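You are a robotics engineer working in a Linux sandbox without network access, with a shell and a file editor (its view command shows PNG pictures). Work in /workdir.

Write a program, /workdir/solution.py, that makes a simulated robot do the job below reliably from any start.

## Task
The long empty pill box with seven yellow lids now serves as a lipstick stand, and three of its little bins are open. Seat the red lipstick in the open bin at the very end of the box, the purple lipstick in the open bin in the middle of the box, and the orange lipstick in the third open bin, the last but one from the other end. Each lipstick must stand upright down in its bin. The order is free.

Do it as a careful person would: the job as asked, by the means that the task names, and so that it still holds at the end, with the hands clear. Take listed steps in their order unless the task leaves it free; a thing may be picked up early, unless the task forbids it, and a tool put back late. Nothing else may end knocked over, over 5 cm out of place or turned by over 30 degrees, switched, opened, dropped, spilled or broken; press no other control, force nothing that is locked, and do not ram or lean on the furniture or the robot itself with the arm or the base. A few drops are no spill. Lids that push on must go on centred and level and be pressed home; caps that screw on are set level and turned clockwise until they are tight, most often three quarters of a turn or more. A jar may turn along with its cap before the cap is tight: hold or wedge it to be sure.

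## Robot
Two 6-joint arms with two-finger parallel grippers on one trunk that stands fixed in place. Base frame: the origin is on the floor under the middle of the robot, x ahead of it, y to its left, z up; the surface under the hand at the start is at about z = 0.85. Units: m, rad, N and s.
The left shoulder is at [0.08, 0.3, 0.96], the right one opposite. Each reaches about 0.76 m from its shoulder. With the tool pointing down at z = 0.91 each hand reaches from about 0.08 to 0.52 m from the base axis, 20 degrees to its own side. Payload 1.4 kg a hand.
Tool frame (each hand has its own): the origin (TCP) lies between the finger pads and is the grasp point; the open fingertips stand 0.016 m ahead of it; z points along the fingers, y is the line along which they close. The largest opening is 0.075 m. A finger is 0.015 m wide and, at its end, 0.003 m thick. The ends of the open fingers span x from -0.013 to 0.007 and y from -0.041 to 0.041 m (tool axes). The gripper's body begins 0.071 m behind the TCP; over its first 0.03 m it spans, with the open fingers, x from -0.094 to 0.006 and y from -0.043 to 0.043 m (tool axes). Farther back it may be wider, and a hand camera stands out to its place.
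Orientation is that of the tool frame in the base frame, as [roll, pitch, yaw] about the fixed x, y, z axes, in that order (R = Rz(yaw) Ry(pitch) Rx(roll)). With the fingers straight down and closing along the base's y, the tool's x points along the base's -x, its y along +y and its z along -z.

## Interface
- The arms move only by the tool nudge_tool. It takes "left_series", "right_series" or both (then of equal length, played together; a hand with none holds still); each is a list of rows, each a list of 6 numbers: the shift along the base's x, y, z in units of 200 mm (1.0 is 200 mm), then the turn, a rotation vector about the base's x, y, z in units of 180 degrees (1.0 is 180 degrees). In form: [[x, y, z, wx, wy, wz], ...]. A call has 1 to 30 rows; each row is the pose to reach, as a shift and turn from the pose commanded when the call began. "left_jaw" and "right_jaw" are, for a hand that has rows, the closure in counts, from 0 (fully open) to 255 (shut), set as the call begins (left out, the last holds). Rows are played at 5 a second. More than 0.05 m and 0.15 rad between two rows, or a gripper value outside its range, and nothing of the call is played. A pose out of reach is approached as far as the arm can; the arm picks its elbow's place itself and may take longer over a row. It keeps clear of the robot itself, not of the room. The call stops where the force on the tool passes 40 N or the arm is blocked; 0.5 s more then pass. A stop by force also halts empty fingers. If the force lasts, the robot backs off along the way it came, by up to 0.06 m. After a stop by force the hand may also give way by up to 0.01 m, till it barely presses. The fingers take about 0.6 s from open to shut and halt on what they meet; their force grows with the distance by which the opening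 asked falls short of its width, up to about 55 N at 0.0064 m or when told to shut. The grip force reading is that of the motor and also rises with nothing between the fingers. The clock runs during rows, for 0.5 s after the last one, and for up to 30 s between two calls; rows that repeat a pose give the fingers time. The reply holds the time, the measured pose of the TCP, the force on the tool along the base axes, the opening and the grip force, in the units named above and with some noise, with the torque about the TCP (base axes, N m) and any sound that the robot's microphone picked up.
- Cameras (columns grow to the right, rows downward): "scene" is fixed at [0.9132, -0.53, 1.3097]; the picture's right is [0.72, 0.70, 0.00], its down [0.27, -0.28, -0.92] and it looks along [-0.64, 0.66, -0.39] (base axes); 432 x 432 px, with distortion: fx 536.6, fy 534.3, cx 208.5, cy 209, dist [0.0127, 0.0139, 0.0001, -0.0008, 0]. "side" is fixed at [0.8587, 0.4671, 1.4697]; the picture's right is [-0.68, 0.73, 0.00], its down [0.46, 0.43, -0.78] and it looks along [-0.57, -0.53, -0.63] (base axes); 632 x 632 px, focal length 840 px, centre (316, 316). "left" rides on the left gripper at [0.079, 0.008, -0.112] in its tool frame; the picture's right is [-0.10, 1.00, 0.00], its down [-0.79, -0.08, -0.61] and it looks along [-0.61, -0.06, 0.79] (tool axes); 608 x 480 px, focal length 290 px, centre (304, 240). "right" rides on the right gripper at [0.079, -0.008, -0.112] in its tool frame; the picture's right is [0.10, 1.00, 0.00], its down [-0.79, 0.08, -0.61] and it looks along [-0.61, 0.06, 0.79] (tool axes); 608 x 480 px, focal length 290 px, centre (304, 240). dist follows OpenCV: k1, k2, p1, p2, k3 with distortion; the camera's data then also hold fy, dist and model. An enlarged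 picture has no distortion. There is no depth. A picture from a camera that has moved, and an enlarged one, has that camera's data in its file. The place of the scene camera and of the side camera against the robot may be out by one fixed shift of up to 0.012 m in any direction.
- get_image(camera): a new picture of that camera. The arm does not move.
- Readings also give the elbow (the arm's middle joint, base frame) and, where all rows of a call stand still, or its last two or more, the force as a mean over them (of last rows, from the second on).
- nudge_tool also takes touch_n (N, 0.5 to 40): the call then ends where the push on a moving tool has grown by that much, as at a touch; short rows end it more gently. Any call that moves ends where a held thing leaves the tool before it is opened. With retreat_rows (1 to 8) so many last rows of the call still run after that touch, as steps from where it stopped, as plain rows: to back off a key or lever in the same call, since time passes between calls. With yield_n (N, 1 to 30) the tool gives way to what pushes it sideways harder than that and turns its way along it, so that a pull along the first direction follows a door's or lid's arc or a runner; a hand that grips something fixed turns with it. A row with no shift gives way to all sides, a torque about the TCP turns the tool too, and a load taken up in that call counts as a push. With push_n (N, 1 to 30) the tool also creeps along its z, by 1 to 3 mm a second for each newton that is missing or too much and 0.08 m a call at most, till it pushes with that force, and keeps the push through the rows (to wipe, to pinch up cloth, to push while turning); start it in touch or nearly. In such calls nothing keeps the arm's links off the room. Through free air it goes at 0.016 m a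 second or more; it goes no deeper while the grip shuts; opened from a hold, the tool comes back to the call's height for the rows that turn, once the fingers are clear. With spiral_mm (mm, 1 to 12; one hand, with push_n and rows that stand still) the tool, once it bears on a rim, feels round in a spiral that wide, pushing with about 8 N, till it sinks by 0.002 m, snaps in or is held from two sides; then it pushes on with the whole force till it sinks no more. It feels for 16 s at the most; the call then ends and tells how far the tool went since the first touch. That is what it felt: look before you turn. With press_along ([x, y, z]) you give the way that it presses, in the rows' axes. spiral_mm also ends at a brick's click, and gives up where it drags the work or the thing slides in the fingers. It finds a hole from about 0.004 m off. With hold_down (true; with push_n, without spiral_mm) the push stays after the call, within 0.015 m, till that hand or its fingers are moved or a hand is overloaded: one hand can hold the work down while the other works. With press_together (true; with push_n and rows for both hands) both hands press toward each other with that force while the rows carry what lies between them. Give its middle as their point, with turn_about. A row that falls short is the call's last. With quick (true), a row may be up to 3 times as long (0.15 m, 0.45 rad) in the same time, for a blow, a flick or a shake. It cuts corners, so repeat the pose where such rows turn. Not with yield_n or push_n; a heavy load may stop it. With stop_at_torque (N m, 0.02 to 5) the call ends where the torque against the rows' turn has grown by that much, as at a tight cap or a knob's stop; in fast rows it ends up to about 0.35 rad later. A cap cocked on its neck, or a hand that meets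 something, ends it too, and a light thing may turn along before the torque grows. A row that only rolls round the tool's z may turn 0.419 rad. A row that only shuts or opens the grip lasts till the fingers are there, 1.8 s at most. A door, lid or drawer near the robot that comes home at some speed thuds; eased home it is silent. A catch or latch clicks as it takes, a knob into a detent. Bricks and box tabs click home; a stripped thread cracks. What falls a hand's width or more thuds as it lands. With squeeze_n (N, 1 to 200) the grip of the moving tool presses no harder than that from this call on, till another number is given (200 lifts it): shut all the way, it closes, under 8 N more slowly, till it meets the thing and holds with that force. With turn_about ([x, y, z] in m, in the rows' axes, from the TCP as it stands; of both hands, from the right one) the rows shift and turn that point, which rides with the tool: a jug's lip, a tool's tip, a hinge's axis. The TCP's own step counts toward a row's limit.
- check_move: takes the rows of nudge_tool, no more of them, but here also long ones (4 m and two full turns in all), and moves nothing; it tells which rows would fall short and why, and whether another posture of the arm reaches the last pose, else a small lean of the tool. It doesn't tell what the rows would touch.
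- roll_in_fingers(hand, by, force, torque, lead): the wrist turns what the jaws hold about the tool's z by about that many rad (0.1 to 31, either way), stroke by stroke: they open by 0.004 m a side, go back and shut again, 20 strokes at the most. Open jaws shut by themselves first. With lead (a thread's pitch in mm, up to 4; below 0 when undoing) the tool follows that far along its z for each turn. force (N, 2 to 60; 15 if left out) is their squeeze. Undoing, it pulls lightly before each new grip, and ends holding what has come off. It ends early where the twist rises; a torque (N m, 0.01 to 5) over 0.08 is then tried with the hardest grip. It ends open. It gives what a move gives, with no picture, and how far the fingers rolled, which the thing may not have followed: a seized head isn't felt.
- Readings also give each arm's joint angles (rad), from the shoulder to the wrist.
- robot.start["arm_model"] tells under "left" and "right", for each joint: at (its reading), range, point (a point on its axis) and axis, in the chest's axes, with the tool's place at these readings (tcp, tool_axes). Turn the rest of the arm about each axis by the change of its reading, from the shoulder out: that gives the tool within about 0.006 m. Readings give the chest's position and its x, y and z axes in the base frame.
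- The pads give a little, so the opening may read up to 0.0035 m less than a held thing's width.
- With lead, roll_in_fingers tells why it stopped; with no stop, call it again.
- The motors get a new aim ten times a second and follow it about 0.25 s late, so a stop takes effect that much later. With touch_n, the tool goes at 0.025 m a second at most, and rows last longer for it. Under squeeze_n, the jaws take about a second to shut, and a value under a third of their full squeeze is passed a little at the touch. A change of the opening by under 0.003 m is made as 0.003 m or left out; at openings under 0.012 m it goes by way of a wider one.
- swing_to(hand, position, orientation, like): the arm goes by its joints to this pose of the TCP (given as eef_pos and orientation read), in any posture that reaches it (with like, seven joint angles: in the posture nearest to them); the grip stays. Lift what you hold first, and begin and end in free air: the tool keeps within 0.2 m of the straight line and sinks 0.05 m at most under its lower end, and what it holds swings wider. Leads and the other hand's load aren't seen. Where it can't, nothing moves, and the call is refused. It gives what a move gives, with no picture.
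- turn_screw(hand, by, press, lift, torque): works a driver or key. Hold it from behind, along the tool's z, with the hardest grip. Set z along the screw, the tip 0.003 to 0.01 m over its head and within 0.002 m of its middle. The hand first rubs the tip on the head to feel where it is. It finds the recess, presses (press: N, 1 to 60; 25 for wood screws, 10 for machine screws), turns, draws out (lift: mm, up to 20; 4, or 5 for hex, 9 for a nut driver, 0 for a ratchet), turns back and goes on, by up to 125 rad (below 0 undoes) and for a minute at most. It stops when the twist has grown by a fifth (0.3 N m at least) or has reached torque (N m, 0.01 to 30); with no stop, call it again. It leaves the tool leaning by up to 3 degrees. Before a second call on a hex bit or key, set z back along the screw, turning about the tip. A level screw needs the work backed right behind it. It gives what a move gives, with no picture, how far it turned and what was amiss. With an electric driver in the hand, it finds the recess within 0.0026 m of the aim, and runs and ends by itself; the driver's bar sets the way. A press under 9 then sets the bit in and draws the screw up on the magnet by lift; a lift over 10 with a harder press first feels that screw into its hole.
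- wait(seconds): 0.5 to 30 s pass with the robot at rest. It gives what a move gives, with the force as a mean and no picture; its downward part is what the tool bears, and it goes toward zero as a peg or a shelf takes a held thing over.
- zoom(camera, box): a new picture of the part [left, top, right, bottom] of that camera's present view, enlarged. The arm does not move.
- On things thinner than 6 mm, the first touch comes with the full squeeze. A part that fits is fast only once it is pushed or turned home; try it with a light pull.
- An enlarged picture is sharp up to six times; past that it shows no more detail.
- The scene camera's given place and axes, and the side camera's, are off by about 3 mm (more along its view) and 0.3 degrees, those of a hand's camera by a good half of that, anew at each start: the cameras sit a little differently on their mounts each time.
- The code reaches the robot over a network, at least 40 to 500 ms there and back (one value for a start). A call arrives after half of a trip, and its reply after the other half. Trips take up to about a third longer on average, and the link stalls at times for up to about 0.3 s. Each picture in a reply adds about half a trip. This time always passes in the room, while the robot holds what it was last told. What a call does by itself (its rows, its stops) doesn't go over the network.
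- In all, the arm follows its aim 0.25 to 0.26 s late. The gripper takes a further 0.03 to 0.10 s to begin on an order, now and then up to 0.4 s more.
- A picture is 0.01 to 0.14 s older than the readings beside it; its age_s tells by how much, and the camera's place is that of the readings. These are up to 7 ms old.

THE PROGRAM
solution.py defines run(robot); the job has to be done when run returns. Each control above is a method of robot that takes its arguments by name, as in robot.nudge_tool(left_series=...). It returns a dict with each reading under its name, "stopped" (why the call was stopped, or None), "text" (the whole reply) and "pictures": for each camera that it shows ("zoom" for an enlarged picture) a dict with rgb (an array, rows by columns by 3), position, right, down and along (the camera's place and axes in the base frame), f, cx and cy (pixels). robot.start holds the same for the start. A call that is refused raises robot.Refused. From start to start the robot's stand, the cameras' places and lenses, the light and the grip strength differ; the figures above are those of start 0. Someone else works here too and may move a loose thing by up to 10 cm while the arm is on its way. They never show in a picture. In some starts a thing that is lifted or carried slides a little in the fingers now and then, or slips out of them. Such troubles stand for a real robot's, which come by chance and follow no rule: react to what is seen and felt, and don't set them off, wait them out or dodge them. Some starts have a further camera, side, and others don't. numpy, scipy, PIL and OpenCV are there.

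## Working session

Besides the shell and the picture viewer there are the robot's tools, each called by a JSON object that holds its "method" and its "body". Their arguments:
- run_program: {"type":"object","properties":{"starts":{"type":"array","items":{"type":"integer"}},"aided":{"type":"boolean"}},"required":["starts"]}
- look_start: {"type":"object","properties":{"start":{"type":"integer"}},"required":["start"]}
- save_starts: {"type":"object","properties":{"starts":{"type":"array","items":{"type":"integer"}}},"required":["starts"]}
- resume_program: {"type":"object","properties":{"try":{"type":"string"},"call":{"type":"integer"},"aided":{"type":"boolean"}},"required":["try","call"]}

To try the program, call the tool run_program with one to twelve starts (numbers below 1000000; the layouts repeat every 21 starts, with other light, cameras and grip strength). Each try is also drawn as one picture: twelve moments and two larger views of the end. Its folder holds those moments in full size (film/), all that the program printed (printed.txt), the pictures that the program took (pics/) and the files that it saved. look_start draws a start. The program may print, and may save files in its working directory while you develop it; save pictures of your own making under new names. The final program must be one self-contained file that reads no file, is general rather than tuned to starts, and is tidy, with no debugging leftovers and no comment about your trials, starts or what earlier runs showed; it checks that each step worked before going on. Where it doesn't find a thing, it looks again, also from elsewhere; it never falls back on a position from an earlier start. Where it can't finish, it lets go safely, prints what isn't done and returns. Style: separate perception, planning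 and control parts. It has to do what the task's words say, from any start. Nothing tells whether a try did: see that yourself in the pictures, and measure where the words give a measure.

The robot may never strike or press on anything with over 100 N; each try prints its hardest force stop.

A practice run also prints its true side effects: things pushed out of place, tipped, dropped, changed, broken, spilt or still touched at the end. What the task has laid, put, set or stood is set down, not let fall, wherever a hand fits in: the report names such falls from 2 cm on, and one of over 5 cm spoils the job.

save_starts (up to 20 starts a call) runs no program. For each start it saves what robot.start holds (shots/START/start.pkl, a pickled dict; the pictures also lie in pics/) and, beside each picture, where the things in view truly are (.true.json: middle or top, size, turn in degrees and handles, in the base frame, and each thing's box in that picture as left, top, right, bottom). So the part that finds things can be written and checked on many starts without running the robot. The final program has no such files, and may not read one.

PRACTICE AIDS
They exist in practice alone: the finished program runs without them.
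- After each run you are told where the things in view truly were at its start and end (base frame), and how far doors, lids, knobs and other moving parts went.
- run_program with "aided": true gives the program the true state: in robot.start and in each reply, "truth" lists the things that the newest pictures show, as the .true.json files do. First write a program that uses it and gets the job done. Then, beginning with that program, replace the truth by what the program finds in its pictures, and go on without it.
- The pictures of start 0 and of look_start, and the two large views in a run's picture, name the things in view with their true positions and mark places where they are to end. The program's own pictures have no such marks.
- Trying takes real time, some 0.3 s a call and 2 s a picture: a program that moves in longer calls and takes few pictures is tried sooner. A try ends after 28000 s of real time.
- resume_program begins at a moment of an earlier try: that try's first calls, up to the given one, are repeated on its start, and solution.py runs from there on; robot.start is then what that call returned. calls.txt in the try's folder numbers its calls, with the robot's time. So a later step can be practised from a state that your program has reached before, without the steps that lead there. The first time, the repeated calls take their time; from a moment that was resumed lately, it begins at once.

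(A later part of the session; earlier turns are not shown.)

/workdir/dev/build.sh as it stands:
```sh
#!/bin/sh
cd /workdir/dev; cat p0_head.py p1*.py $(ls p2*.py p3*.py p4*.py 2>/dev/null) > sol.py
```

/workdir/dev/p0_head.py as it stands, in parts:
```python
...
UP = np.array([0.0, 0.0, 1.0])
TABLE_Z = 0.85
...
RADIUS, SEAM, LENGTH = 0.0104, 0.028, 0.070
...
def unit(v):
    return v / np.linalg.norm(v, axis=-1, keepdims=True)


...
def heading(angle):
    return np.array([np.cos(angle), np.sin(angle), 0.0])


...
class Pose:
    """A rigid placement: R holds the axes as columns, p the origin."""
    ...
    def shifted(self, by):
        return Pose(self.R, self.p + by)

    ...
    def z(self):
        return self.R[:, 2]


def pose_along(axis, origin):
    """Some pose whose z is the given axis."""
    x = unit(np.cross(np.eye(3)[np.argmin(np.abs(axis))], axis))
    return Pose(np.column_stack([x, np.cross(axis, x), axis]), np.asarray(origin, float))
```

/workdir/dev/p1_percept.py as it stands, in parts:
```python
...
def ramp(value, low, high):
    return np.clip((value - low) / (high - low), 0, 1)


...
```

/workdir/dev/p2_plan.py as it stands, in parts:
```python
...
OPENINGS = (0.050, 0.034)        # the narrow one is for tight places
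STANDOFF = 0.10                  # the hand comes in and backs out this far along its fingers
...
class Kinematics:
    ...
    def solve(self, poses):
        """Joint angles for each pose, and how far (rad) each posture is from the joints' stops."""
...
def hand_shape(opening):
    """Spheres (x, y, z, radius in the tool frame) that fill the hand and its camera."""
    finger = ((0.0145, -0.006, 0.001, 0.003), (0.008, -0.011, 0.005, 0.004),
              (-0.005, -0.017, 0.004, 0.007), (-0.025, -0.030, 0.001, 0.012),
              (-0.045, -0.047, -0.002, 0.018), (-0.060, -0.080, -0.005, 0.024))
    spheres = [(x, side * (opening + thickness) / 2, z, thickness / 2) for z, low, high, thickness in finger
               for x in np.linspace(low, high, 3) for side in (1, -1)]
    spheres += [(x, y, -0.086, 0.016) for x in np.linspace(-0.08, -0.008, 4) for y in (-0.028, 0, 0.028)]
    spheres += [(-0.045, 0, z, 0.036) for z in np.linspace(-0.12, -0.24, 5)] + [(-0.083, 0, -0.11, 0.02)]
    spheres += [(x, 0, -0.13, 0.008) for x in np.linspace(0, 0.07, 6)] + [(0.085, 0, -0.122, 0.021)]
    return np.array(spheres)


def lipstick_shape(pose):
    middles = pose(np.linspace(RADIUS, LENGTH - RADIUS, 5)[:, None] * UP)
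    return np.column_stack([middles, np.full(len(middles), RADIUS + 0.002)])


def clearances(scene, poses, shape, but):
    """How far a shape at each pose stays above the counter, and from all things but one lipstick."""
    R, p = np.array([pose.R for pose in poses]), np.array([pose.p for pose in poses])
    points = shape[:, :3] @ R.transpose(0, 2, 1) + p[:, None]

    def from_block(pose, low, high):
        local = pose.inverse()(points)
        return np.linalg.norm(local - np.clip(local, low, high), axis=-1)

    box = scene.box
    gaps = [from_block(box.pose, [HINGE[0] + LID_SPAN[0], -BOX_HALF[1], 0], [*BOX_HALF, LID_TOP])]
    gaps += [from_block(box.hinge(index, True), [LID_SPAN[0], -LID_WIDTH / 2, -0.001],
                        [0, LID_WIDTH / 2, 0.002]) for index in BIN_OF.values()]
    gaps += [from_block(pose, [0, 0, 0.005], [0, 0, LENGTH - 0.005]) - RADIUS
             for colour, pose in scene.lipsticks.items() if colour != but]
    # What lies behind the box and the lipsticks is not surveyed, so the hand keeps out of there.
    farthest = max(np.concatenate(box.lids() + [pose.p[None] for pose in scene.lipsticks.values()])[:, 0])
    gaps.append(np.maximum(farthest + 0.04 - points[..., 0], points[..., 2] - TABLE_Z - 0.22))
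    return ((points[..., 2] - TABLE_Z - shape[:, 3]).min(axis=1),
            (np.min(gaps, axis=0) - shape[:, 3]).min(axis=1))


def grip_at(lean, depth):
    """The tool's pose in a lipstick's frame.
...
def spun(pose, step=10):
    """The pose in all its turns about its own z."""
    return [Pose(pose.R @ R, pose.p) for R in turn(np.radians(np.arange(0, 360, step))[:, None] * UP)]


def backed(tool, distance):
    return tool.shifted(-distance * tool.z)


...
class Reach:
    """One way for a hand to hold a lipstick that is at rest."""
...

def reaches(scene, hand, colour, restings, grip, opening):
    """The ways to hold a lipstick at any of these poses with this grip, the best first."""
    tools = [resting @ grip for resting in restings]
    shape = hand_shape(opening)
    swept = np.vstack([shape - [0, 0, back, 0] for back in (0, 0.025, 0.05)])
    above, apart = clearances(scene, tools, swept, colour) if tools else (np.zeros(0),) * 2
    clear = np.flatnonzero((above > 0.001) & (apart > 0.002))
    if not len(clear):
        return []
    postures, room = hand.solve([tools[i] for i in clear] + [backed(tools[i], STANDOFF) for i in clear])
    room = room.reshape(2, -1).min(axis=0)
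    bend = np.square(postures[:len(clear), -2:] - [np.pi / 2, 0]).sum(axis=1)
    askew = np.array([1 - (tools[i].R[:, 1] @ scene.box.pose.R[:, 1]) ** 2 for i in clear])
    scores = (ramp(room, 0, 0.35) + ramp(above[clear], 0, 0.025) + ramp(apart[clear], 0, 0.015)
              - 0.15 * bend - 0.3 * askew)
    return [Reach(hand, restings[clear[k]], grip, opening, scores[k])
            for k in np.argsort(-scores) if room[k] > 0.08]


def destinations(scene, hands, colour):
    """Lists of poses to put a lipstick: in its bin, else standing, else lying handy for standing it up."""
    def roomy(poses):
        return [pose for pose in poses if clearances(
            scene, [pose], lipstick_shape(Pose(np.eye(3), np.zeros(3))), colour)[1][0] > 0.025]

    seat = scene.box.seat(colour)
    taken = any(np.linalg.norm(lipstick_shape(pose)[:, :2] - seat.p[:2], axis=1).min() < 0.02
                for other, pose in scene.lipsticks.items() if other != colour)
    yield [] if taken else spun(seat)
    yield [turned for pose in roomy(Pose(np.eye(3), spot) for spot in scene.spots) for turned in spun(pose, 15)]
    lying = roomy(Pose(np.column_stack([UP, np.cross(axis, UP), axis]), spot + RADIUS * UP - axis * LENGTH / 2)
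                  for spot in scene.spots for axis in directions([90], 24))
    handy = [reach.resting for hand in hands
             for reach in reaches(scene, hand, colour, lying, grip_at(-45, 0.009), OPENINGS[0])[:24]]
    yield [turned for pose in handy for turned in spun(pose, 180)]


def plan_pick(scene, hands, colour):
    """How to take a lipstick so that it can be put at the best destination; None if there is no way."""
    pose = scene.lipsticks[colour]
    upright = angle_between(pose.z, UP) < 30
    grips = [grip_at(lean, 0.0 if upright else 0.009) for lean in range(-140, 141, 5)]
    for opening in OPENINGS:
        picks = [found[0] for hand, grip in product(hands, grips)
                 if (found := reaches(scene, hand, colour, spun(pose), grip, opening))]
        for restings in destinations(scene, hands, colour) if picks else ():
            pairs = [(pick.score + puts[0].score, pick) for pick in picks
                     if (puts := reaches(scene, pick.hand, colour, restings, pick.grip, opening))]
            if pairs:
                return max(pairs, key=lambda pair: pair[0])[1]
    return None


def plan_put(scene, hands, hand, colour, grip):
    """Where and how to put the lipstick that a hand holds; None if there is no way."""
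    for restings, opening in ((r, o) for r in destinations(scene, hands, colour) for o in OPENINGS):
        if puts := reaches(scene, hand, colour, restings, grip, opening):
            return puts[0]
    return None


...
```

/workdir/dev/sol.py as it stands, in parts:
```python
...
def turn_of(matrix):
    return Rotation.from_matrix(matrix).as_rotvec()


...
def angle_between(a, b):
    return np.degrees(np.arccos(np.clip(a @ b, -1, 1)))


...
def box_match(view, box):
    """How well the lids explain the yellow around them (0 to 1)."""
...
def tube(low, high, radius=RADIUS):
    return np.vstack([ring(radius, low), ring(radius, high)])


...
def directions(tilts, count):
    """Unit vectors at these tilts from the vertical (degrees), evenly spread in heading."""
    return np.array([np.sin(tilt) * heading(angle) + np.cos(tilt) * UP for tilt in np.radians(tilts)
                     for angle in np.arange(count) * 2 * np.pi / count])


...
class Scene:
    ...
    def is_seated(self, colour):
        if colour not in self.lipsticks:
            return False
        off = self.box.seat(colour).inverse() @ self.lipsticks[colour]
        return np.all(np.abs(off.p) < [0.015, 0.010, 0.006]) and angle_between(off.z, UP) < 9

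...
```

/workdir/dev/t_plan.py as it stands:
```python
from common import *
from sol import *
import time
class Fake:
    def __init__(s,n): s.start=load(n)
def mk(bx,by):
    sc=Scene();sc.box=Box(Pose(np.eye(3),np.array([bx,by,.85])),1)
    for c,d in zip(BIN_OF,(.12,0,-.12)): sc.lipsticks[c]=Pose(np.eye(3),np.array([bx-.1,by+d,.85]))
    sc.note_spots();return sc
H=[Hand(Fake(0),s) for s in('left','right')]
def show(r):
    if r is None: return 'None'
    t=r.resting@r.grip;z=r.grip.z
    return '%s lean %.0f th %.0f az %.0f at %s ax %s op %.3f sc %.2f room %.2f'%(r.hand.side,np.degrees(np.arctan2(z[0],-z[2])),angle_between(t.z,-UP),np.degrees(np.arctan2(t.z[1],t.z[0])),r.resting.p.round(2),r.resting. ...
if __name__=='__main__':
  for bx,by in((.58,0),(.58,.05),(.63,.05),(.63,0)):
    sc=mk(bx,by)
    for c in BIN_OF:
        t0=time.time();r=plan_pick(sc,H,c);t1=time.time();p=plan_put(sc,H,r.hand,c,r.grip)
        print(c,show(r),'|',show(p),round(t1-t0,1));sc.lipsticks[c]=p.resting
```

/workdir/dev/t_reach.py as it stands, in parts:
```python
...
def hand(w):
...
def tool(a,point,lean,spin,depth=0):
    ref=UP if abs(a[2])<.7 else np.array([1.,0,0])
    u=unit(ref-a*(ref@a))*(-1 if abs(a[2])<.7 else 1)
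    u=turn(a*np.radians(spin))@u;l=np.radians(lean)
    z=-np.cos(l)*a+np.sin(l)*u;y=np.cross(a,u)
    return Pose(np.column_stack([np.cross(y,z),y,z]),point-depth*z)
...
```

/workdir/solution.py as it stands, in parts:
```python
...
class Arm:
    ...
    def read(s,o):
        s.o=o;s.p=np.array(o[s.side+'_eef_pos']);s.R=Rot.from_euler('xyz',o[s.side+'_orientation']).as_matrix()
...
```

```bash
cd /workdir/dev; python - <<'E'
s=open('p0_head.py').read()
a=s.index('def pose_along')
s=s[:a]+'''def pose_along(axis, origin):
    """A pose whose z is the given axis and whose y is level."""
    y = unit(np.cross(UP, axis + [1e-9, 0, 0]))
    return Pose(np.column_stack([np.cross(y, axis), y, axis]), np.asarray(origin, float))
'''
open('p0_head.py','w').write(s)
s=open('p2_plan.py').read()
s=s.replace("[(0.085, 0, -0.122, 0.021)]","[(0.085, 0, -0.122, 0.025)]")
s=s.replace('''    return ((points[..., 2] - TABLE_Z - shape[:, 3]).min(axis=1),
            (np.min(gaps, axis=0) - shape[:, 3]).min(axis=1))
''','''    return points[..., 2] - TABLE_Z - shape[:, 3], np.min(gaps, axis=0) - shape[:, 3]
''').replace('"""How far a shape at each pose stays above the counter, and from all things but one lipstick."""','"""How far each sphere, at each pose, stays above the counter and from all things but one lipstick."""')
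a=s.index('def reaches'); b=s.index('def destinations')
s=s[:a]+'''def reaches(scene, hand, colour, restings, grip, opening):
    """The ways to hold a lipstick at any of these poses with this grip, the best first."""
    if not restings:
        return []
    tools = [resting @ grip for resting in restings]
    swept = np.vstack([hand_shape(opening) - [0, 0, back, 0] for back in (0, 0.025, 0.05)])
    above, apart = clearances(scene, tools, swept, colour)
    fingertips = swept[:, 3] < 0.004
    above, apart = np.where(fingertips, 8 * above, above).min(axis=1), apart.min(axis=1)
    clear = np.flatnonzero((above > 0.005) & (apart > 0.002))
    if not len(clear):
        return []
    tools = [tools[i] for i in clear]
    postures, room = hand.solve(tools + [backed(tool, STANDOFF) for tool in tools])
    room = room.reshape(2, -1).min(axis=0)
    wrist_bend = np.square(postures[:len(tools), -2:] - [np.pi / 2, 0]).sum(axis=1)
    askew = np.array([1 - (tool.R[:, 1] @ scene.box.pose.R[:, 1]) ** 2 for tool in tools])
    steep = np.array([(tool.z[2] + 0.7) ** 2 for tool in tools])
    scores = (ramp(room, 0, 0.35) + ramp(above[clear], 0, 0.025) + ramp(apart[clear], 0, 0.015)
              - 0.15 * wrist_bend - 0.2 * askew - steep)
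    return [Reach(hand, restings[clear[k]], grip, opening, scores[k])
            for k in np.argsort(-scores) if room[k] > 0.08]


'''+s[b:]
s=s.replace('''        return [pose for pose in poses if clearances(
            scene, [pose], lipstick_shape(Pose(np.eye(3), np.zeros(3))), colour)[1][0] > 0.025]
''','''        shape = lipstick_shape(pose_along(UP, np.zeros(3)))
        return [pose for pose in poses if clearances(scene, [pose], shape, colour)[1].min() > 0.025]
''')
s=s.replace("roomy(Pose(np.eye(3), spot) for spot","roomy(pose_along(UP, spot) for spot")
s=s.replace('''roomy(Pose(np.column_stack([UP, np.cross(axis, UP), axis]), spot + RADIUS * UP - axis * LENGTH / 2)
                  for spot in scene.spots for axis in directions([90], 24))''','''roomy(pose_along(axis, spot + RADIUS * UP - axis * LENGTH / 2)
                  for spot in scene.spots for axis in directions([90], 24))''')
s=s.replace('''    handy = [reach.resting for hand in hands
             for reach in reaches(scene, hand, colour, lying, grip_at(-45, 0.009), OPENINGS[0])[:24]]
''','''    lying = [spun(pose, 180)[1] for pose in lying]
    handy = [reach.resting for hand in hands
             for reach in reaches(scene, hand, colour, lying, grip_at(-50, 0.009), OPENINGS[0])]
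''')
s=s.replace('''    pose = scene.lipsticks[colour]
    upright''','''    pose = pose_along(scene.lipsticks[colour].z, scene.lipsticks[colour].p)
    pose = pose.shifted(max(TABLE_Z - pose(tube(0, LENGTH))[:, 2].min(), 0) * UP)
    upright''')
open('p2_plan.py','w').write(s)
E
./build.sh; python t_plan.py
cat > t_plan2.py <<'E'
from t_plan import *
for bx,by,pt in((.58,0,(.45,-.14)),(.63,.05,(.53,.05)),(.63,0,(.56,.03))):
  for hd in range(0,360,45):
    sc=mk(bx,by);c='orange' if pt[1]<0 else 'purple';a=heading(np.radians(hd))
    sc.lipsticks[c]=pose_along(a,np.r_[pt,.8604]-a*.035);txt='';t0=time.time()
    for k in range(4):
        r=plan_pick(sc,H,c)
        if r is None: txt+=' NONE';break
        p=plan_put(sc,H,r.hand,c,r.grip);sc.lipsticks[c]=p.resting
        if sc.is_seated(c): txt+=' seated';break
        txt+='\n      '+show(r)+' -> '+show(p)
    print(pt,hd,round(time.time()-t0),txt)
E
python t_plan2.py | cut -c1-220
```

```text
red left lean 45 th 45 az -10 at [0.48 0.12 0.85] ax [0. 0. 1.] op 0.050 sc 2.98 room 0.68 | left lean 45 th 45 az 0 at [0.58 0.1  0.85] ax [0. 0. 1.] op 0.050 sc 2.97 room 0.94 1.2
purple right lean 45 th 45 az 20 at [0.48 0.   0.85] ax [0. 0. 1.] op 0.050 sc 2.96 room 0.99 | right lean 45 th 45 az 0 at [0.58 0.   0.85] ax [0. 0. 1.] op 0.050 sc 2.94 room 0.51 1.2
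orange right lean 45 th 45 az 10 at [ 0.48 -0.12  0.85] ax [0. 0. 1.] op 0.050 sc 2.98 room 0.68 | right lean 45 th 45 az 0 at [ 0.58 -0.06  0.85] ax [0. 0. 1.] op 0.050 sc 2.96 room 0.83 1.3
red left lean 45 th 45 az -10 at [0.48 0.17 0.85] ax [0. 0. 1.] op 0.050 sc 2.99 room 0.59 | left lean 45 th 45 az 0 at [0.58 0.15 0.85] ax [0. 0. 1.] op 0.050 sc 2.98 room 1.07 1.2
purple left lean 45 th 45 az -20 at [0.48 0.05 0.85] ax [0. 0. 1.] op 0.050 sc 2.97 room 0.83 | left lean 45 th 45 az 0 at [0.58 0.05 0.85] ax [0. 0. 1.] op 0.050 sc 2.96 room 0.77 1.3
orange right lean 45 th 45 az 20 at [ 0.48 -0.07  0.85] ax [0. 0. 1.] op 0.050 sc 2.97 room 0.77 | right lean 45 th 45 az 0 at [ 0.58 -0.01  0.85] ax [0. 0. 1.] op 0.050 sc 2.95 room 0.59 1.4
red left lean 45 th 45 az -10 at [0.53 0.17 0.85] ax [0. 0. 1.] op 0.050 sc 2.99 room 0.81 | left lean 45 th 45 az 0 at [0.63 0.15 0.85] ax [0. 0. 1.] op 0.050 sc 2.99 room 0.74 1.2
purple left lean 50 th 50 az -20 at [0.53 0.05 0.85] ax [0. 0. 1.] op 0.050 sc 2.97 room 0.93 | left lean 50 th 50 az 0 at [0.63 0.05 0.85] ax [0. 0. 1.] op 0.050 sc 2.96 room 0.57 1.3
orange right lean 50 th 50 az 10 at [ 0.53 -0.07  0.85] ax [0. 0. 1.] op 0.050 sc 2.97 room 0.91 | right lean 50 th 50 az 0 at [ 0.63 -0.01  0.85] ax [0. 0. 1.] op 0.050 sc 2.93 room 0.34 1.3
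red left lean 45 th 45 az -10 at [0.53 0.12 0.85] ax [0. 0. 1.] op 0.050 sc 2.99 room 0.90 | left lean 45 th 45 az 0 at [0.63 0.1  0.85] ax [0. 0. 1.] op 0.050 sc 2.98 room 0.58 1.2
purple right lean 55 th 55 az 20 at [0.53 0.   0.85] ax [0. 0. 1.] op 0.050 sc 2.95 room 0.97 | right lean 55 th 55 az 0 at [0.63 0.   0.85] ax [0. 0. 1.] op 0.050 sc 2.93 room 0.48 1.3
orange right lean 45 th 45 az 10 at [ 0.53 -0.12  0.85] ax [0. 0. 1.] op 0.050 sc 2.99 room 0.90 | right lean 45 th 45 az 0 at [ 0.63 -0.06  0.85] ax [0. 0. 1.] op 0.050 sc 2.97 room 0.42 1.3
(0.45, -0.14) 0 4 
      right lean 130 th 40 az 0 at [ 0.42 -0.14  0.86] ax [1. 0. 0.] op 0.050 sc 2.97 room 0.66 -> right lean 130 th 40 az 90 at [ 0.48 -0.16  0.86] ax [0. 1. 0.] op 0.050 sc 2.51 room 0.73
      left lean -45 th 46 az -80 at [ 0.48 -0.16  0.86] ax [0. 1. 0.] op 0.050 sc 1.99 room 0.80 -> left lean -45 th 45 az -75 at [0.48 0.18 0.85] ax [0. 0. 1.] op 0.050 sc 1.92 room 0.24 seated
(0.45, -0.14) 45 4 
      right lean 130 th 40 az 45 at [ 0.43 -0.16  0.86] ax [0.7 0.7 0. ] op 0.050 sc 2.86 room 0.66 -> right lean 130 th 40 az 90 at [ 0.48 -0.16  0.86] ax [0. 1. 0.] op 0.050 sc 2.51 room 0.73
      left lean -45 th 46 az -80 at [ 0.48 -0.16  0.86] ax [0. 1. 0.] op 0.050 sc 1.99 room 0.80 -> left lean -45 th 45 az -75 at [0.48 0.18 0.85] ax [0. 0. 1.] op 0.050 sc 1.92 room 0.24 seated
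(0.45, -0.14) 90 2 
      left lean -45 th 46 az -80 at [ 0.45 -0.18  0.86] ax [0. 1. 0.] op 0.050 sc 1.95 room 0.89 -> left lean -45 th 45 az -75 at [0.48 0.18 0.85] ax [0. 0. 1.] op 0.050 sc 1.92 room 0.24 seated
(0.45, -0.14) 135 1  seated
(0.45, -0.14) 180 3 
      right lean -45 th 45 az -0 at [ 0.48 -0.14  0.86] ax [-1.  0.  0.] op 0.050 sc 2.78 room 0.43 -> right lean -45 th 45 az -45 at [ 0.48 -0.18  0.85] ax [0. 0. 1.] op 0.050 sc 2.17 room 0.29 seated
(0.45, -0.14) 225 2 
      right lean -45 th 45 az 45 at [ 0.47 -0.12  0.86] ax [-0.7 -0.7  0. ] op 0.050 sc 2.68 room 0.44 -> right lean -45 th 45 az -45 at [ 0.48 -0.18  0.85] ax [0. 0. 1.] op 0.050 sc 2.17 room 0.29 seated
(0.45, -0.14) 270 1  seated
(0.45, -0.14) 315 4 
      right lean 130 th 40 az -45 at [ 0.43 -0.12  0.86] ax [ 0.7 -0.7  0. ] op 0.050 sc 2.60 room 0.79 -> right lean 130 th 40 az 90 at [ 0.48 -0.16  0.86] ax [0. 1. 0.] op 0.050 sc 2.51 room 0.73
      left lean -45 th 46 az -80 at [ 0.48 -0.16  0.86] ax [0. 1. 0.] op 0.050 sc 1.99 room 0.80 -> left lean -45 th 45 az -75 at [0.48 0.18 0.85] ax [0. 0. 1.] op 0.050 sc 1.92 room 0.24 seated
(0.53, 0.05) 0 2  NONE
(0.53, 0.05) 45 2  NONE
(0.53, 0.05) 90 2 
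      left lean -45 th 46 az -80 at [0.53 0.02 0.86] ax [0. 1. 0.] op 0.050 sc 1.85 room 0.85 -> left lean -45 th 45 az -75 at [0.53 0.23 0.85] ax [0. 0. 1.] op 0.050 sc 1.93 room 0.39 seated
(0.53, 0.05) 135 2 
      left lean -45 th 45 az -45 at [0.55 0.03 0.86] ax [-0.7  0.7  0. ] op 0.050 sc 2.70 room 0.93 -> left lean -45 th 45 az -75 at [0.53 0.23 0.85] ax [0. 0. 1.] op 0.050 sc 1.93 room 0.39 seated
(0.53, 0.05) 180 2 
      left lean -45 th 45 az -0 at [0.57 0.05 0.86] ax [-1.  0.  0.] op 0.050 sc 2.77 room 1.01 -> left lean -45 th 45 az -75 at [0.53 0.23 0.85] ax [0. 0. 1.] op 0.050 sc 1.93 room 0.39 seated
(0.53, 0.05) 225 2 
      right lean -45 th 45 az 45 at [0.55 0.07 0.86] ax [-0.7 -0.7  0. ] op 0.050 sc 2.72 room 1.00 -> right lean -45 th 45 az -30 at [ 0.53 -0.01  0.85] ax [0. 0. 1.] op 0.050 sc 1.89 room 0.19 seated
(0.53, 0.05) 270 2 
      right lean -45 th 46 az 80 at [0.53 0.08 0.86] ax [-0. -1.  0.] op 0.050 sc 1.93 room 0.73 -> right lean -45 th 45 az -30 at [ 0.53 -0.01  0.85] ax [0. 0. 1.] op 0.050 sc 1.89 room 0.19 seated
(0.53, 0.05) 315 2  NONE
(0.56, 0.03) 0 2  NONE
(0.56, 0.03) 45 2  NONE
(0.56, 0.03) 90 2 
      left lean -50 th 41 az -78 at [ 0.56 -0.01  0.86] ax [0. 1. 0.] op 0.050 sc 1.49 room 0.65 -> left lean -50 th 50 az 30 at [0.53 0.   0.85] ax [0. 0. 1.] op 0.050 sc 1.60 room 0.21 seated
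(0.56, 0.03) 135 2 
      left lean -45 th 46 az -35 at [0.58 0.01 0.86] ax [-0.7  0.7  0. ] op 0.050 sc 2.27 room 1.06 -> left lean -45 th 45 az -90 at [0.53 0.06 0.85] ax [0. 0. 1.] op 0.050 sc 1.89 room 0.25 seated
(0.56, 0.03) 180 2 
      left lean -45 th 45 az -0 at [0.6  0.03 0.86] ax [-1.  0.  0.] op 0.050 sc 2.77 room 0.99 -> left lean -45 th 45 az -90 at [0.53 0.06 0.85] ax [0. 0. 1.] op 0.050 sc 1.89 room 0.25 seated
(0.56, 0.03) 225 2 
      right lean -45 th 45 az 45 at [0.58 0.05 0.86] ax [-0.7 -0.7  0. ] op 0.050 sc 2.71 room 0.90 -> right lean -45 th 45 az 90 at [ 0.53 -0.06  0.85] ax [0. 0. 1.] op 0.050 sc 1.89 room 0.25 seated
(0.56, 0.03) 270 2  NONE
(0.56, 0.03) 315 2  NONE
```

```bash
cd /workdir/dev; cat > wrap.py <<'E'


# ---- development only ----
import pickle as _pk, traceback as _tb
_T=[];_LOG=[];_S={'t':0,'truth':None}
def _say(*a): _T.append('%6.1f #%d '%(_S['t'],len(_LOG))+' '.join(str(x) for x in a))
def _f(v,k=1e3): return '['+' '.join('%.1f'%(x*k) for x in v)+']'
class _Proxy:
    def __init__(s,r): s._r=r;s.start=r.start;s.Refused=r.Refused
    def __getattr__(s,n):
        def call(**kw):
            o=getattr(s._r,n)(**kw);c=dict(o)
            if c.get('pictures'): c['pictures']={k:dict(v,rgb=cv2.imencode('.png',v['rgb'])[1]) for k,v in c['pictures'].items()}
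            _LOG.append((n,kw,c));_S['t']=o.get('time',_S['t']) or _S['t']
            if o.get('truth'): _S['truth']=o['truth']
            if o.get('stopped'): _say('STOPPED',o['stopped'])
            return o
        return call
def _wrap(owner,name,after,before=None):
    f=owner[name] if isinstance(owner,dict) else getattr(owner,name)
    def g(*a,**k):
        if before: before(*a,**k)
        r=f(*a,**k)
        if after: after(r,*a,**k)
        return r
    if isinstance(owner,dict): owner[name]=g
    else: setattr(owner,name,g)
def _show(r):
    if r is None: return 'None'
    t=r.resting@r.grip;z=r.grip.z
    return '%s lean %.0f th %.0f az %.0f at %s ax %s op %.3f sc %.2f'%(r.hand.side,np.degrees(np.arctan2(z[0],-z[2])),angle_between(t.z,-UP),np.degrees(np.arctan2(t.z[1],t.z[0])),_f(r.resting.p),_f(r.resting.z,1),r.opening,r.score)
_G=globals()
_wrap(Hand,'follow',lambda r,h,path,speed,**k:_say('  follow',h.side,'to',_f(path[-1].p),'miss',_f(path[-1].p-h.pose.p),_f(turn_of(path[-1].R@h.pose.R.T),57.3),'op %.1f'%(h.opening*1e3)))
_wrap(Hand,'correct',lambda r,h,c:_say('  error',h.side,_f(h.error_shift),_f(turn_of(h.error_turn),57.3)))
_wrap(Hand,'shut',lambda r,h:_say('shut',h.opening))
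_wrap(Hand,'lower_until_it_bears',lambda r,h,*a,**k:_say('bears',r))
_wrap(_G,'find_box',lambda r,v,*a:_say('  box',None if r is None else (_f(r.pose.p),_f(turn_of(r.pose.R),57.3),'%.2f'%box_match(v,r))))
_wrap(_G,'find_lipstick',lambda r,v,c,*a:_say('  lip',c,None if r[0] is None else (_f(r[0].p),_f(r[0].z,57.3),'%.2f'%r[1])))
_wrap(_G,'find_held',lambda r,v,c,e,t,b:_say('  held',c,None if r is None else (_f(r.p),_f(r.z,57.3),'slid',_f(r.p-e.p),'%.1f'%angle_between(r.z,e.z))))
_wrap(_G,'plan_pick',lambda r,s,h,c:_say('PICK',c,_show(r)))
_wrap(_G,'plan_put',lambda r,s,hs,h,c,g:_say('PUT',c,_show(r)))
for _n in('survey','inspect','search','recover','let_go'):
    _wrap(Job,_n,None,lambda *a,_n=_n,**k:_say(_n.upper()))
_print=print
def print(*a): _say('PRINT',*a);_print('%.0f'%_S['t'],*a)
_run=run
def run(robot):
    try: _run(_Proxy(robot))
    except Exception: _say(_tb.format_exc());_print(_tb.format_exc()[-900:])
    finally:
        open('trace.txt','w').write('\n'.join(_T)+'\n');_pk.dump((robot.start,_LOG),open('log.pkl','wb'))
E
cat > mk.sh <<'E'
#!/bin/sh
cd /workdir/dev; ./build.sh; cat sol.py wrap.py $1 > /workdir/solution.py; python -m py_compile /workdir/solution.py && wc -l sol.py
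E
chmod +x mk.sh; ./mk.sh; rm -f boxhand.pkl; df -h /workdir | tail -1
```

```text
1186 sol.py
/dev/vda        252G  2.1G   80G   3% /
```

{"method": "run_program", "body": {"starts": [25]}}

```text
start 25: the program ran to its end; ended at 255 s after 122 calls; force stops 0; side effects: none; picture: runs/006_start25/film.png
truly, at the start (base frame, m): red lipstick middle [0.53, 0.12, 0.882], turned -90.0 degrees; monday cell of the morning pill box top [0.63, 0.095, 0.853], turned -90.0 degrees; purple lipstick middle [0.53, 0.0, 0.882], turned -90.0 degrees; thursday cell of the morning pill box top [0.63, 0.0, 0.853], turned -90.0 degrees; orange lipstick middle [0.53, -0.12, 0.882], turned -90.0 degrees; saturday cell of the morning pill box top [0.63, -0.063, 0.853], turned -90.0 degrees; lipstick cap middle [0.53, -0.12, 0.899], turned -90.0 degrees; lipstick cap middle [0.53, 0.12, 0.899], turned -90.0 degrees; oils drawer middle [0.621, 0.314, 0.716], slid to 0.0 (shut 0.0, open 0.312); sunday lid of the morning pill box middle [0.627, -0.095, 0.872], turned to -0.0 degrees (shut 0.0, open 115.0); cuticle pusher middle [0.705, 0.298, 0.854], turned -86.0 degrees; battery drawer middle [0.621, -0.164, 0.716], slid to 0.0 (shut 0.0, open 0.312); rechargeable battery middle [0.722, -0.259, 0.857], turned 80.0 degrees; lipstick cap middle [0.53, 0.0, 0.899], turned -90.0 degrees; tuesday lid of the morning pill box middle [0.627, 0.064, 0.872], turned to -0.0 degrees (shut 0.0, open 115.0); monday lid of the evening pill box middle [0.516, -0.605, 0.872], turned to -0.0 degrees (shut 0.0, open 115.0)
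truly, at the end (base frame, m): red lipstick middle [0.631, 0.095, 0.885], turned -72.0 degrees; monday cell of the morning pill box top [0.63, 0.095, 0.853], turned -90.0 degrees; purple lipstick middle [0.635, -0.001, 0.885], turned -66.0 degrees; thursday cell of the morning pill box top [0.63, 0.0, 0.853], turned -90.0 degrees; orange lipstick middle [0.626, -0.065, 0.885], turned -97.0 degrees; saturday cell of the morning pill box top [0.63, -0.063, 0.853], turned -90.0 degrees; lipstick cap middle [0.631, 0.095, 0.902], turned -72.0 degrees; sunday lid of the morning pill box middle [0.627, -0.095, 0.872], turned to -0.0 degrees (shut 0.0, open 115.0); lipstick cap middle [0.626, -0.065, 0.902], turned -97.0 degrees; monday lid of the morning pill box middle [0.661, 0.095, 0.892], turned to 115.0 degrees (shut 0.0, open 115.0); tuesday lid of the morning pill box middle [0.627, 0.063, 0.872], turned to -0.0 degrees (shut 0.0, open 115.0); cuticle pusher middle [0.705, 0.298, 0.854], turned -86.0 degrees; monday lid of the evening pill box middle [0.516, -0.605, 0.872], turned to -0.0 degrees (shut 0.0, open 115.0); rechargeable battery middle [0.722, -0.259, 0.857], turned 80.0 degrees; saturday lid of the morning pill box middle [0.661, -0.063, 0.892], turned to 115.0 degrees (shut 0.0, open 115.0); wednesday lid of the morning pill box middle [0.627, 0.032, 0.872], turned to -0.0 degrees (shut 0.0, open 115.0)
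truly, parts that move: oils drawer slides from 0 (shut) to 312 (open) mm: 0 at the start, 0 to 0 on the way, 0 at the end; sunday lid of the morning pill box turns from 0 (shut) to 115 (open) degrees: -0 at the start, -0 to -0 on the way, -0 at the end; battery drawer slides from 0 (shut) to 312 (open) mm: 0 at the start, 0 to 0 on the way, 0 at the end; tuesday lid of the morning pill box turns from 0 (shut) to 115 (open) degrees: -0 at the start, -0 to -0 on the way, -0 at the end; monday lid of the evening pill box turns from 0 (shut) to 115 (open) degrees: -0 at the start, -0 to -0 on the way, -0 at the end; friday lid of the morning pill box turns from 0 (shut) to 115 (open) degrees: -0 at the start, -0 to -0 on the way, -0 at the end; saturday lid of the morning pill box turns from 0 (shut) to 115 (open) degrees: 115 at the start, 115 to 115 on the way, 115 at the end; monday lid of the morning pill box turns from 0 (shut) to 115 (open) degrees: 115 at the start, 115 to 115 on the way, 115 at the end
218 the red lipstick has moved
255 All three lipsticks stand in their bins.
```

```bash
cd /workdir/runs/006_start25; cut -c1-170 trace.txt | head -120; grep -n "PICK\|PUT\|PRINT\|INSPECT\|SURVEY" trace.txt | cut -c1-170
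```

```text
   4.2 #1   follow left to [390.0 290.0 1010.0] miss [0.7 -0.9 -0.6] [-0.1 -0.0 -0.0] op 74.9
   8.4 #2   follow right to [390.0 -290.0 1010.0] miss [0.6 -0.2 1.0] [0.2 -0.2 0.1] op 74.9
   8.4 #2 SURVEY
   8.4 #6   box ('[629.8 1.6 841.4]', '[0.1 0.1 0.5]', '0.87')
   8.4 #6   lip red ('[528.6 123.4 850.0]', '[-0.0 -0.0 57.3]', '0.89')
   8.4 #6   lip purple ('[528.4 2.0 850.0]', '[-0.0 -0.0 57.3]', '0.98')
   8.4 #6   lip orange ('[528.8 -119.0 850.0]', '[-0.1 0.0 57.3]', '0.98')
   8.4 #6   box ('[632.2 2.7 841.3]', '[-0.1 0.2 -0.2]', '0.94')
   8.4 #6   lip red ('[528.1 120.6 850.0]', '[-0.1 -0.0 57.3]', '0.98')
   8.4 #6   lip purple ('[529.4 0.4 850.0]', '[-0.1 0.0 57.3]', '0.98')
   8.4 #6   lip orange ('[530.8 -119.9 850.0]', '[-0.1 0.0 57.3]', '0.99')
   8.4 #6   box ('[633.5 3.3 863.7]', '[-1.1 -0.1 1.4]', '0.88')
   8.4 #6   error left [1.4 -0.7 -7.4] [1.1 0.1 -0.9]
   8.4 #6   lip red ('[529.8 122.0 849.9]', '[0.0 -0.1 57.3]', '0.97')
   8.4 #6   lip purple None
   8.4 #6   lip orange None
   8.4 #6   box ('[644.6 1.5 868.6]', '[-1.0 -3.4 0.6]', '0.90')
   8.4 #6   error right [-6.6 -2.1 -8.8] [1.0 3.4 -0.1]
   8.4 #6   lip red ('[521.1 105.3 860.4]', '[23.6 52.2 -0.0]', '0.59')
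   8.4 #6   lip purple ('[526.4 -2.4 850.0]', '[-0.3 0.1 57.3]', '0.63')
   8.4 #6   lip orange ('[528.2 -121.5 850.0]', '[-0.3 0.2 57.3]', '0.99')
   8.4 #6 PICK red left lean 45 th 45 az -16 at [528.1 120.6 850.0] ax [-0.0 -0.0 1.0] op 0.050 sc 2.98
  22.8 #8   follow left to [459.8 139.6 972.6] miss [0.3 -0.4 2.3] [0.1 -0.2 0.0] op 49.9
  22.8 #9   box ('[631.6 -8.4 848.6]', '[-1.4 0.4 -1.0]', '0.91')
  22.8 #9   error left [1.4 -0.7 -3.7] [2.5 -0.3 -0.9]
  22.8 #9   lip orange ('[529.5 -122.4 849.9]', '[-0.6 0.2 57.3]', '0.84')
  22.8 #9   lip purple ('[530.7 -3.3 849.8]', '[-0.4 -0.4 57.3]', '0.99')
  22.8 #9   lip red ('[533.3 115.8 848.8]', '[1.3 -0.8 57.3]', '0.98')
  26.6 #10   follow left to [504.5 123.1 933.4] miss [2.1 0.8 1.3] [0.1 -0.2 0.3] op 49.9
  28.0 #11   follow left to [504.5 123.1 933.4] miss [0.5 -1.5 1.3] [-0.0 -0.1 -0.2] op 49.9
  29.5 #12   follow left to [504.5 123.1 933.4] miss [-0.3 0.7 0.9] [-0.1 -0.2 -0.0] op 49.9
  29.5 #13   lip red ('[532.9 117.2 849.3]', '[1.6 -0.9 57.3]', '0.99')
  32.6 #14   follow left to [534.3 116.3 901.2] miss [0.4 -0.1 -0.3] [0.1 0.3 0.1] op 49.9
  32.6 #15   lip red ('[534.5 117.9 848.1]', '[1.1 -0.6 57.3]', '0.99')
  37.7 #16 shut 0.0194
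  39.9 #17   follow left to [535.7 115.7 938.7] miss [2.1 -0.8 4.8] [-0.3 -0.6 -0.1] op 19.4
  39.9 #18   box ('[632.9 -2.2 851.2]', '[0.0 -0.2 -0.6]', '0.89')
  39.9 #18   error left [1.4 -0.7 -4.7] [2.5 -0.1 -0.9]
  39.9 #18   lip purple ('[537.8 -8.4 843.5]', '[2.8 -5.0 57.0]', '0.94')
  39.9 #18   lip orange ('[530.5 -120.0 849.8]', '[-0.6 0.2 57.3]', '0.94')
  39.9 #18   held red ('[532.2 118.3 878.7]', '[1.2 -2.1 57.2]', 'slid', '[-1.3 0.2 -0.8]', '1.5')
  39.9 #18 PUT red left lean 45 th 45 az -2 at [633.7 92.9 853.0] ax [-0.0 -0.0 1.0] op 0.050 sc 2.98
  46.5 #19   follow left to [633.8 93.1 943.2] miss [-0.1 -1.5 -2.4] [0.1 0.3 -0.0] op 19.4
  46.5 #20   box ('[633.7 -2.5 849.1]', '[-0.1 -0.5 -0.4]', '0.93')
  46.5 #20   error left [1.4 -0.7 -3.7] [2.6 0.4 -1.0]
  46.5 #20   lip purple None
  46.5 #20   lip orange None
  46.5 #20   held red ('[633.1 94.8 892.2]', '[0.3 -0.4 57.3]', 'slid', '[-0.5 0.3 -0.1]', '0.4')
  48.8 #21   follow left to [634.1 93.1 943.4] miss [1.7 -1.5 7.7] [-0.4 -1.0 -0.1] op 19.4
  50.2 #22   follow left to [634.1 93.1 943.4] miss [-1.0 0.0 -1.6] [0.1 0.4 0.1] op 19.4
  51.7 #23   follow left to [634.1 93.1 943.4] miss [0.2 0.1 2.4] [-0.1 0.0 -0.2] op 19.4
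  51.7 #24   box ('[632.5 -3.6 850.2]', '[-0.1 -0.0 -0.6]', '0.93')
  51.7 #24   error left [1.4 -0.7 -3.8] [2.6 0.4 -1.0]
  51.7 #24   lip purple None
  51.7 #24   lip orange None
  51.7 #24   held red ('[633.3 91.5 886.5]', '[0.2 0.9 57.3]', 'slid', '[-0.2 -1.3 -0.0]', '1.1')
  54.6 #25   follow left to [634.0 92.3 915.4] miss [0.8 -0.8 1.2] [0.3 -0.5 -0.0] op 19.4
  56.1 #26   follow left to [633.2 93.1 910.2] miss [0.2 -0.2 1.7] [-0.2 -0.0 -0.1] op 19.4
  57.5 #27   follow left to [633.2 93.1 906.2] miss [-1.7 -1.1 0.0] [0.2 0.4 -0.3] op 19.4
  59.0 #28   follow left to [633.2 93.1 902.2] miss [-3.7 1.1 -3.6] [0.2 1.1 0.0] op 19.4
  60.3 #29 bears True
  60.3 #29 LET_GO
  64.8 #31   follow left to [608.4 93.6 934.5] miss [2.4 -0.5 5.0] [-0.3 -0.8 -0.0] op 50.4
  66.7 #32   follow left to [563.7 95.1 972.1] miss [0.5 0.3 0.6] [0.1 -0.1 0.1] op 50.4
  66.7 #33   box ('[632.7 -4.3 849.7]', '[0.1 0.0 -0.6]', '0.93')
  66.7 #33   error left [1.4 -0.7 -3.7] [2.5 0.3 -1.0]
  66.7 #33   lip red ('[635.2 90.5 852.9]', '[0.2 0.2 57.3]', '0.91')
  66.7 #33 PICK purple left lean 55 th 51 az -18 at [537.8 -8.4 851.0] ax [0.0 -0.1 1.0] op 0.050 sc 2.96
  74.5 #35   follow left to [466.6 10.4 966.2] miss [0.5 -1.1 -0.2] [-0.1 -0.1 -0.2] op 50.4
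  74.5 #36   box ('[629.7 -6.6 849.1]', '[-0.3 1.4 -1.1]', '0.91')
  74.5 #36   error left [1.4 -0.7 -6.9] [2.9 -1.1 -0.9]
  74.5 #36   lip red ('[635.4 89.6 852.9]', '[0.2 0.1 57.3]', '0.87')
  74.5 #36   lip orange ('[528.4 -122.2 849.6]', '[-0.3 -0.8 57.3]', '0.91')
  74.5 #36   lip purple ('[530.2 -3.9 848.7]', '[2.8 -1.8 57.2]', '0.97')
  77.8 #37   follow left to [499.5 6.5 928.4] miss [-0.1 0.5 0.0] [-0.2 -0.0 -0.1] op 50.4
  77.8 #38   lip purple ('[534.9 -3.2 846.6]', '[1.7 -1.1 57.3]', '0.96')
  81.1 #39   follow left to [536.4 -4.1 898.6] miss [0.4 0.4 -1.1] [0.6 0.0 0.0] op 50.4
  81.1 #40   lip purple ('[532.9 -1.6 847.6]', '[-0.5 -0.5 57.3]', '0.95')
  83.2 #41   follow left to [532.5 -2.1 899.6] miss [0.5 -1.2 2.3] [-0.2 -0.2 -0.0] op 50.4
  84.6 #42   follow left to [532.5 -2.1 899.6] miss [-0.2 0.5 0.1] [0.1 0.2 -0.1] op 50.4
  84.6 #43   lip purple ('[531.5 -4.8 848.7]', '[-1.1 -0.1 57.3]', '0.94')
  86.7 #44   follow left to [530.5 -4.9 900.7] miss [-0.3 -1.4 0.8] [-0.1 -0.0 0.0] op 50.4
  88.2 #45   follow left to [530.5 -4.9 900.7] miss [0.3 -0.2 0.6] [-0.1 0.1 0.1] op 50.4
  88.2 #46   lip purple ('[530.5 -3.9 848.0]', '[-0.9 -0.1 57.3]', '0.93')
  93.2 #47 shut 0.0194
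  95.5 #48   follow left to [529.2 -4.7 936.0] miss [2.2 -1.2 4.8] [-0.4 -0.6 0.0] op 19.4
  95.5 #49   box ('[633.0 -5.6 850.5]', '[0.1 -0.5 -0.9]', '0.92')
  95.5 #49   error left [1.4 -0.7 -6.5] [2.8 -0.6 -0.9]
  95.5 #49   lip orange ('[530.0 -123.6 849.2]', '[0.4 -1.2 57.3]', '0.91')
  95.5 #49   lip red ('[637.3 90.1 852.8]', '[0.2 0.1 57.3]', '0.92')
  95.5 #49   held purple ('[527.5 -3.3 880.6]', '[-0.4 -0.7 57.3]', 'slid', '[1.7 -0.9 1.0]', '1.2')
  95.5 #49 PUT purple left lean 54 th 54 az -1 at [632.3 -5.7 853.0] ax [0.0 0.0 1.0] op 0.050 sc 2.94
 102.5 #50   follow left to [632.0 -5.4 940.0] miss [1.2 0.6 -3.0] [0.0 0.0 0.3] op 19.4
 102.5 #51   box ('[635.7 -0.8 848.4]', '[0.0 -0.8 -0.3]', '0.96')
 102.5 #51   error left [1.4 -0.7 -4.8] [2.8 0.3 -1.0]
 102.5 #51   lip orange None
 102.5 #51   lip red ('[641.7 99.0 849.9]', '[0.1 -0.2 57.3]', '0.73')
 102.5 #51   held purple ('[630.7 -6.8 893.7]', '[0.2 1.4 57.3]', 'slid', '[0.4 -0.4 -0.0]', '1.4')
 104.9 #52   follow left to [634.2 -1.3 940.1] miss [0.9 -0.1 3.9] [-0.2 -0.4 0.2] op 19.4
 106.4 #53   follow left to [634.2 -1.3 940.1] miss [1.2 -0.7 4.3] [-0.3 -0.9 -0.2] op 19.4
 107.9 #54   follow left to [634.2 -1.3 940.1] miss [1.8 0.8 7.8] [-0.5 -0.5 0.1] op 19.4
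 107.9 #55   box ('[633.5 -3.1 850.9]', '[-0.0 -0.1 -0.5]', '0.94')
 107.9 #55   error left [1.4 -0.7 -5.7] [2.8 0.3 -1.0]
 107.9 #55   lip orange None
 107.9 #55   lip red ('[636.5 94.6 852.2]', '[0.5 -0.1 57.3]', '0.86')
 107.9 #55   held purple ('[632.1 -0.7 880.6]', '[0.1 -1.1 57.3]', 'slid', '[0.1 0.5 0.2]', '0.7')
 110.4 #56   follow left to [633.6 -3.4 939.8] miss [-0.0 -0.7 3.8] [-0.2 -0.4 -0.0] op 19.4
 111.9 #57   follow left to [633.6 -3.4 939.8] miss [2.1 0.5 5.0] [-0.4 -0.5 0.1] op 19.4
 113.3 #58   follow left to [633.6 -3.4 939.8] miss [2.6 -1.7 1.5] [-0.5 -0.6 0.0] op 19.4
 113.3 #59   box ('[634.1 -1.7 849.8]', '[0.0 0.0 -0.4]', '0.95')
 113.3 #59   error left [1.4 -0.7 -5.5] [2.8 0.3 -1.0]
 113.3 #59   lip orange None
 113.3 #59   lip red ('[644.5 100.0 849.4]', '[-1.6 -1.6 57.3]', '0.75')
 113.3 #59   held purple ('[630.5 -1.2 887.8]', '[0.5 -0.5 57.3]', 'slid', '[0.2 -0.2 0.1]', '0.1')
 115.8 #60   follow left to [634.2 -1.8 939.7] miss [-2.0 2.9 -2.2] [0.7 0.7 0.1] op 19.4
 117.3 #61   follow left to [634.2 -1.8 939.7] miss [2.7 -1.7 6.3] [-0.6 -0.8 -0.1] op 19.4
 118.8 #62   follow left to [634.2 -1.8 939.7] miss [0.4 -0.7 1.6] [-0.2 -0.4 0.0] op 19.4
 118.8 #63   box ('[634.1 -1.2 849.4]', '[0.0 0.1 -0.3]', '0.95')
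 118.8 #63   error left [1.4 -0.7 -4.9] [2.8 0.2 -1.0]
 118.8 #63   lip orange None
3:   8.4 #2 SURVEY
22:   8.4 #6 PICK red left lean 45 th 45 az -16 at [528.1 120.6 850.0] ax [-0.0 -0.0 1.0] op 0.050 sc 2.98
42:  39.9 #18 PUT red left lean 45 th 45 az -2 at [633.7 92.9 853.0] ax [-0.0 -0.0 1.0] op 0.050 sc 2.98
68:  66.7 #33 PICK purple left lean 55 th 51 az -18 at [537.8 -8.4 851.0] ax [0.0 -0.1 1.0] op 0.050 sc 2.96
92:  95.5 #49 PUT purple left lean 54 th 54 az -1 at [632.3 -5.7 853.0] ax [0.0 0.0 1.0] op 0.050 sc 2.94
132: 130.9 #70 PICK orange right lean 45 th 45 az 7 at [530.0 -123.6 850.2] ax [0.0 -0.0 1.0] op 0.050 sc 2.98
153: 165.8 #84 PUT orange right lean 45 th 45 az 2 at [629.1 -59.9 853.0] ax [-0.0 0.0 1.0] op 0.050 sc 2.97
193: 200.4 #105 PICK red left lean 50 th 44 az -28 at [622.9 99.6 852.9] ax [0.2 0.2 1.0] op 0.050 sc 2.84
201: 218.1 #110 PRINT the red lipstick has moved
205: 226.9 #112 SURVEY
216: 226.9 #116 INSPECT
231: 254.6 #122 PRINT All three lipsticks stand in their bins.
```

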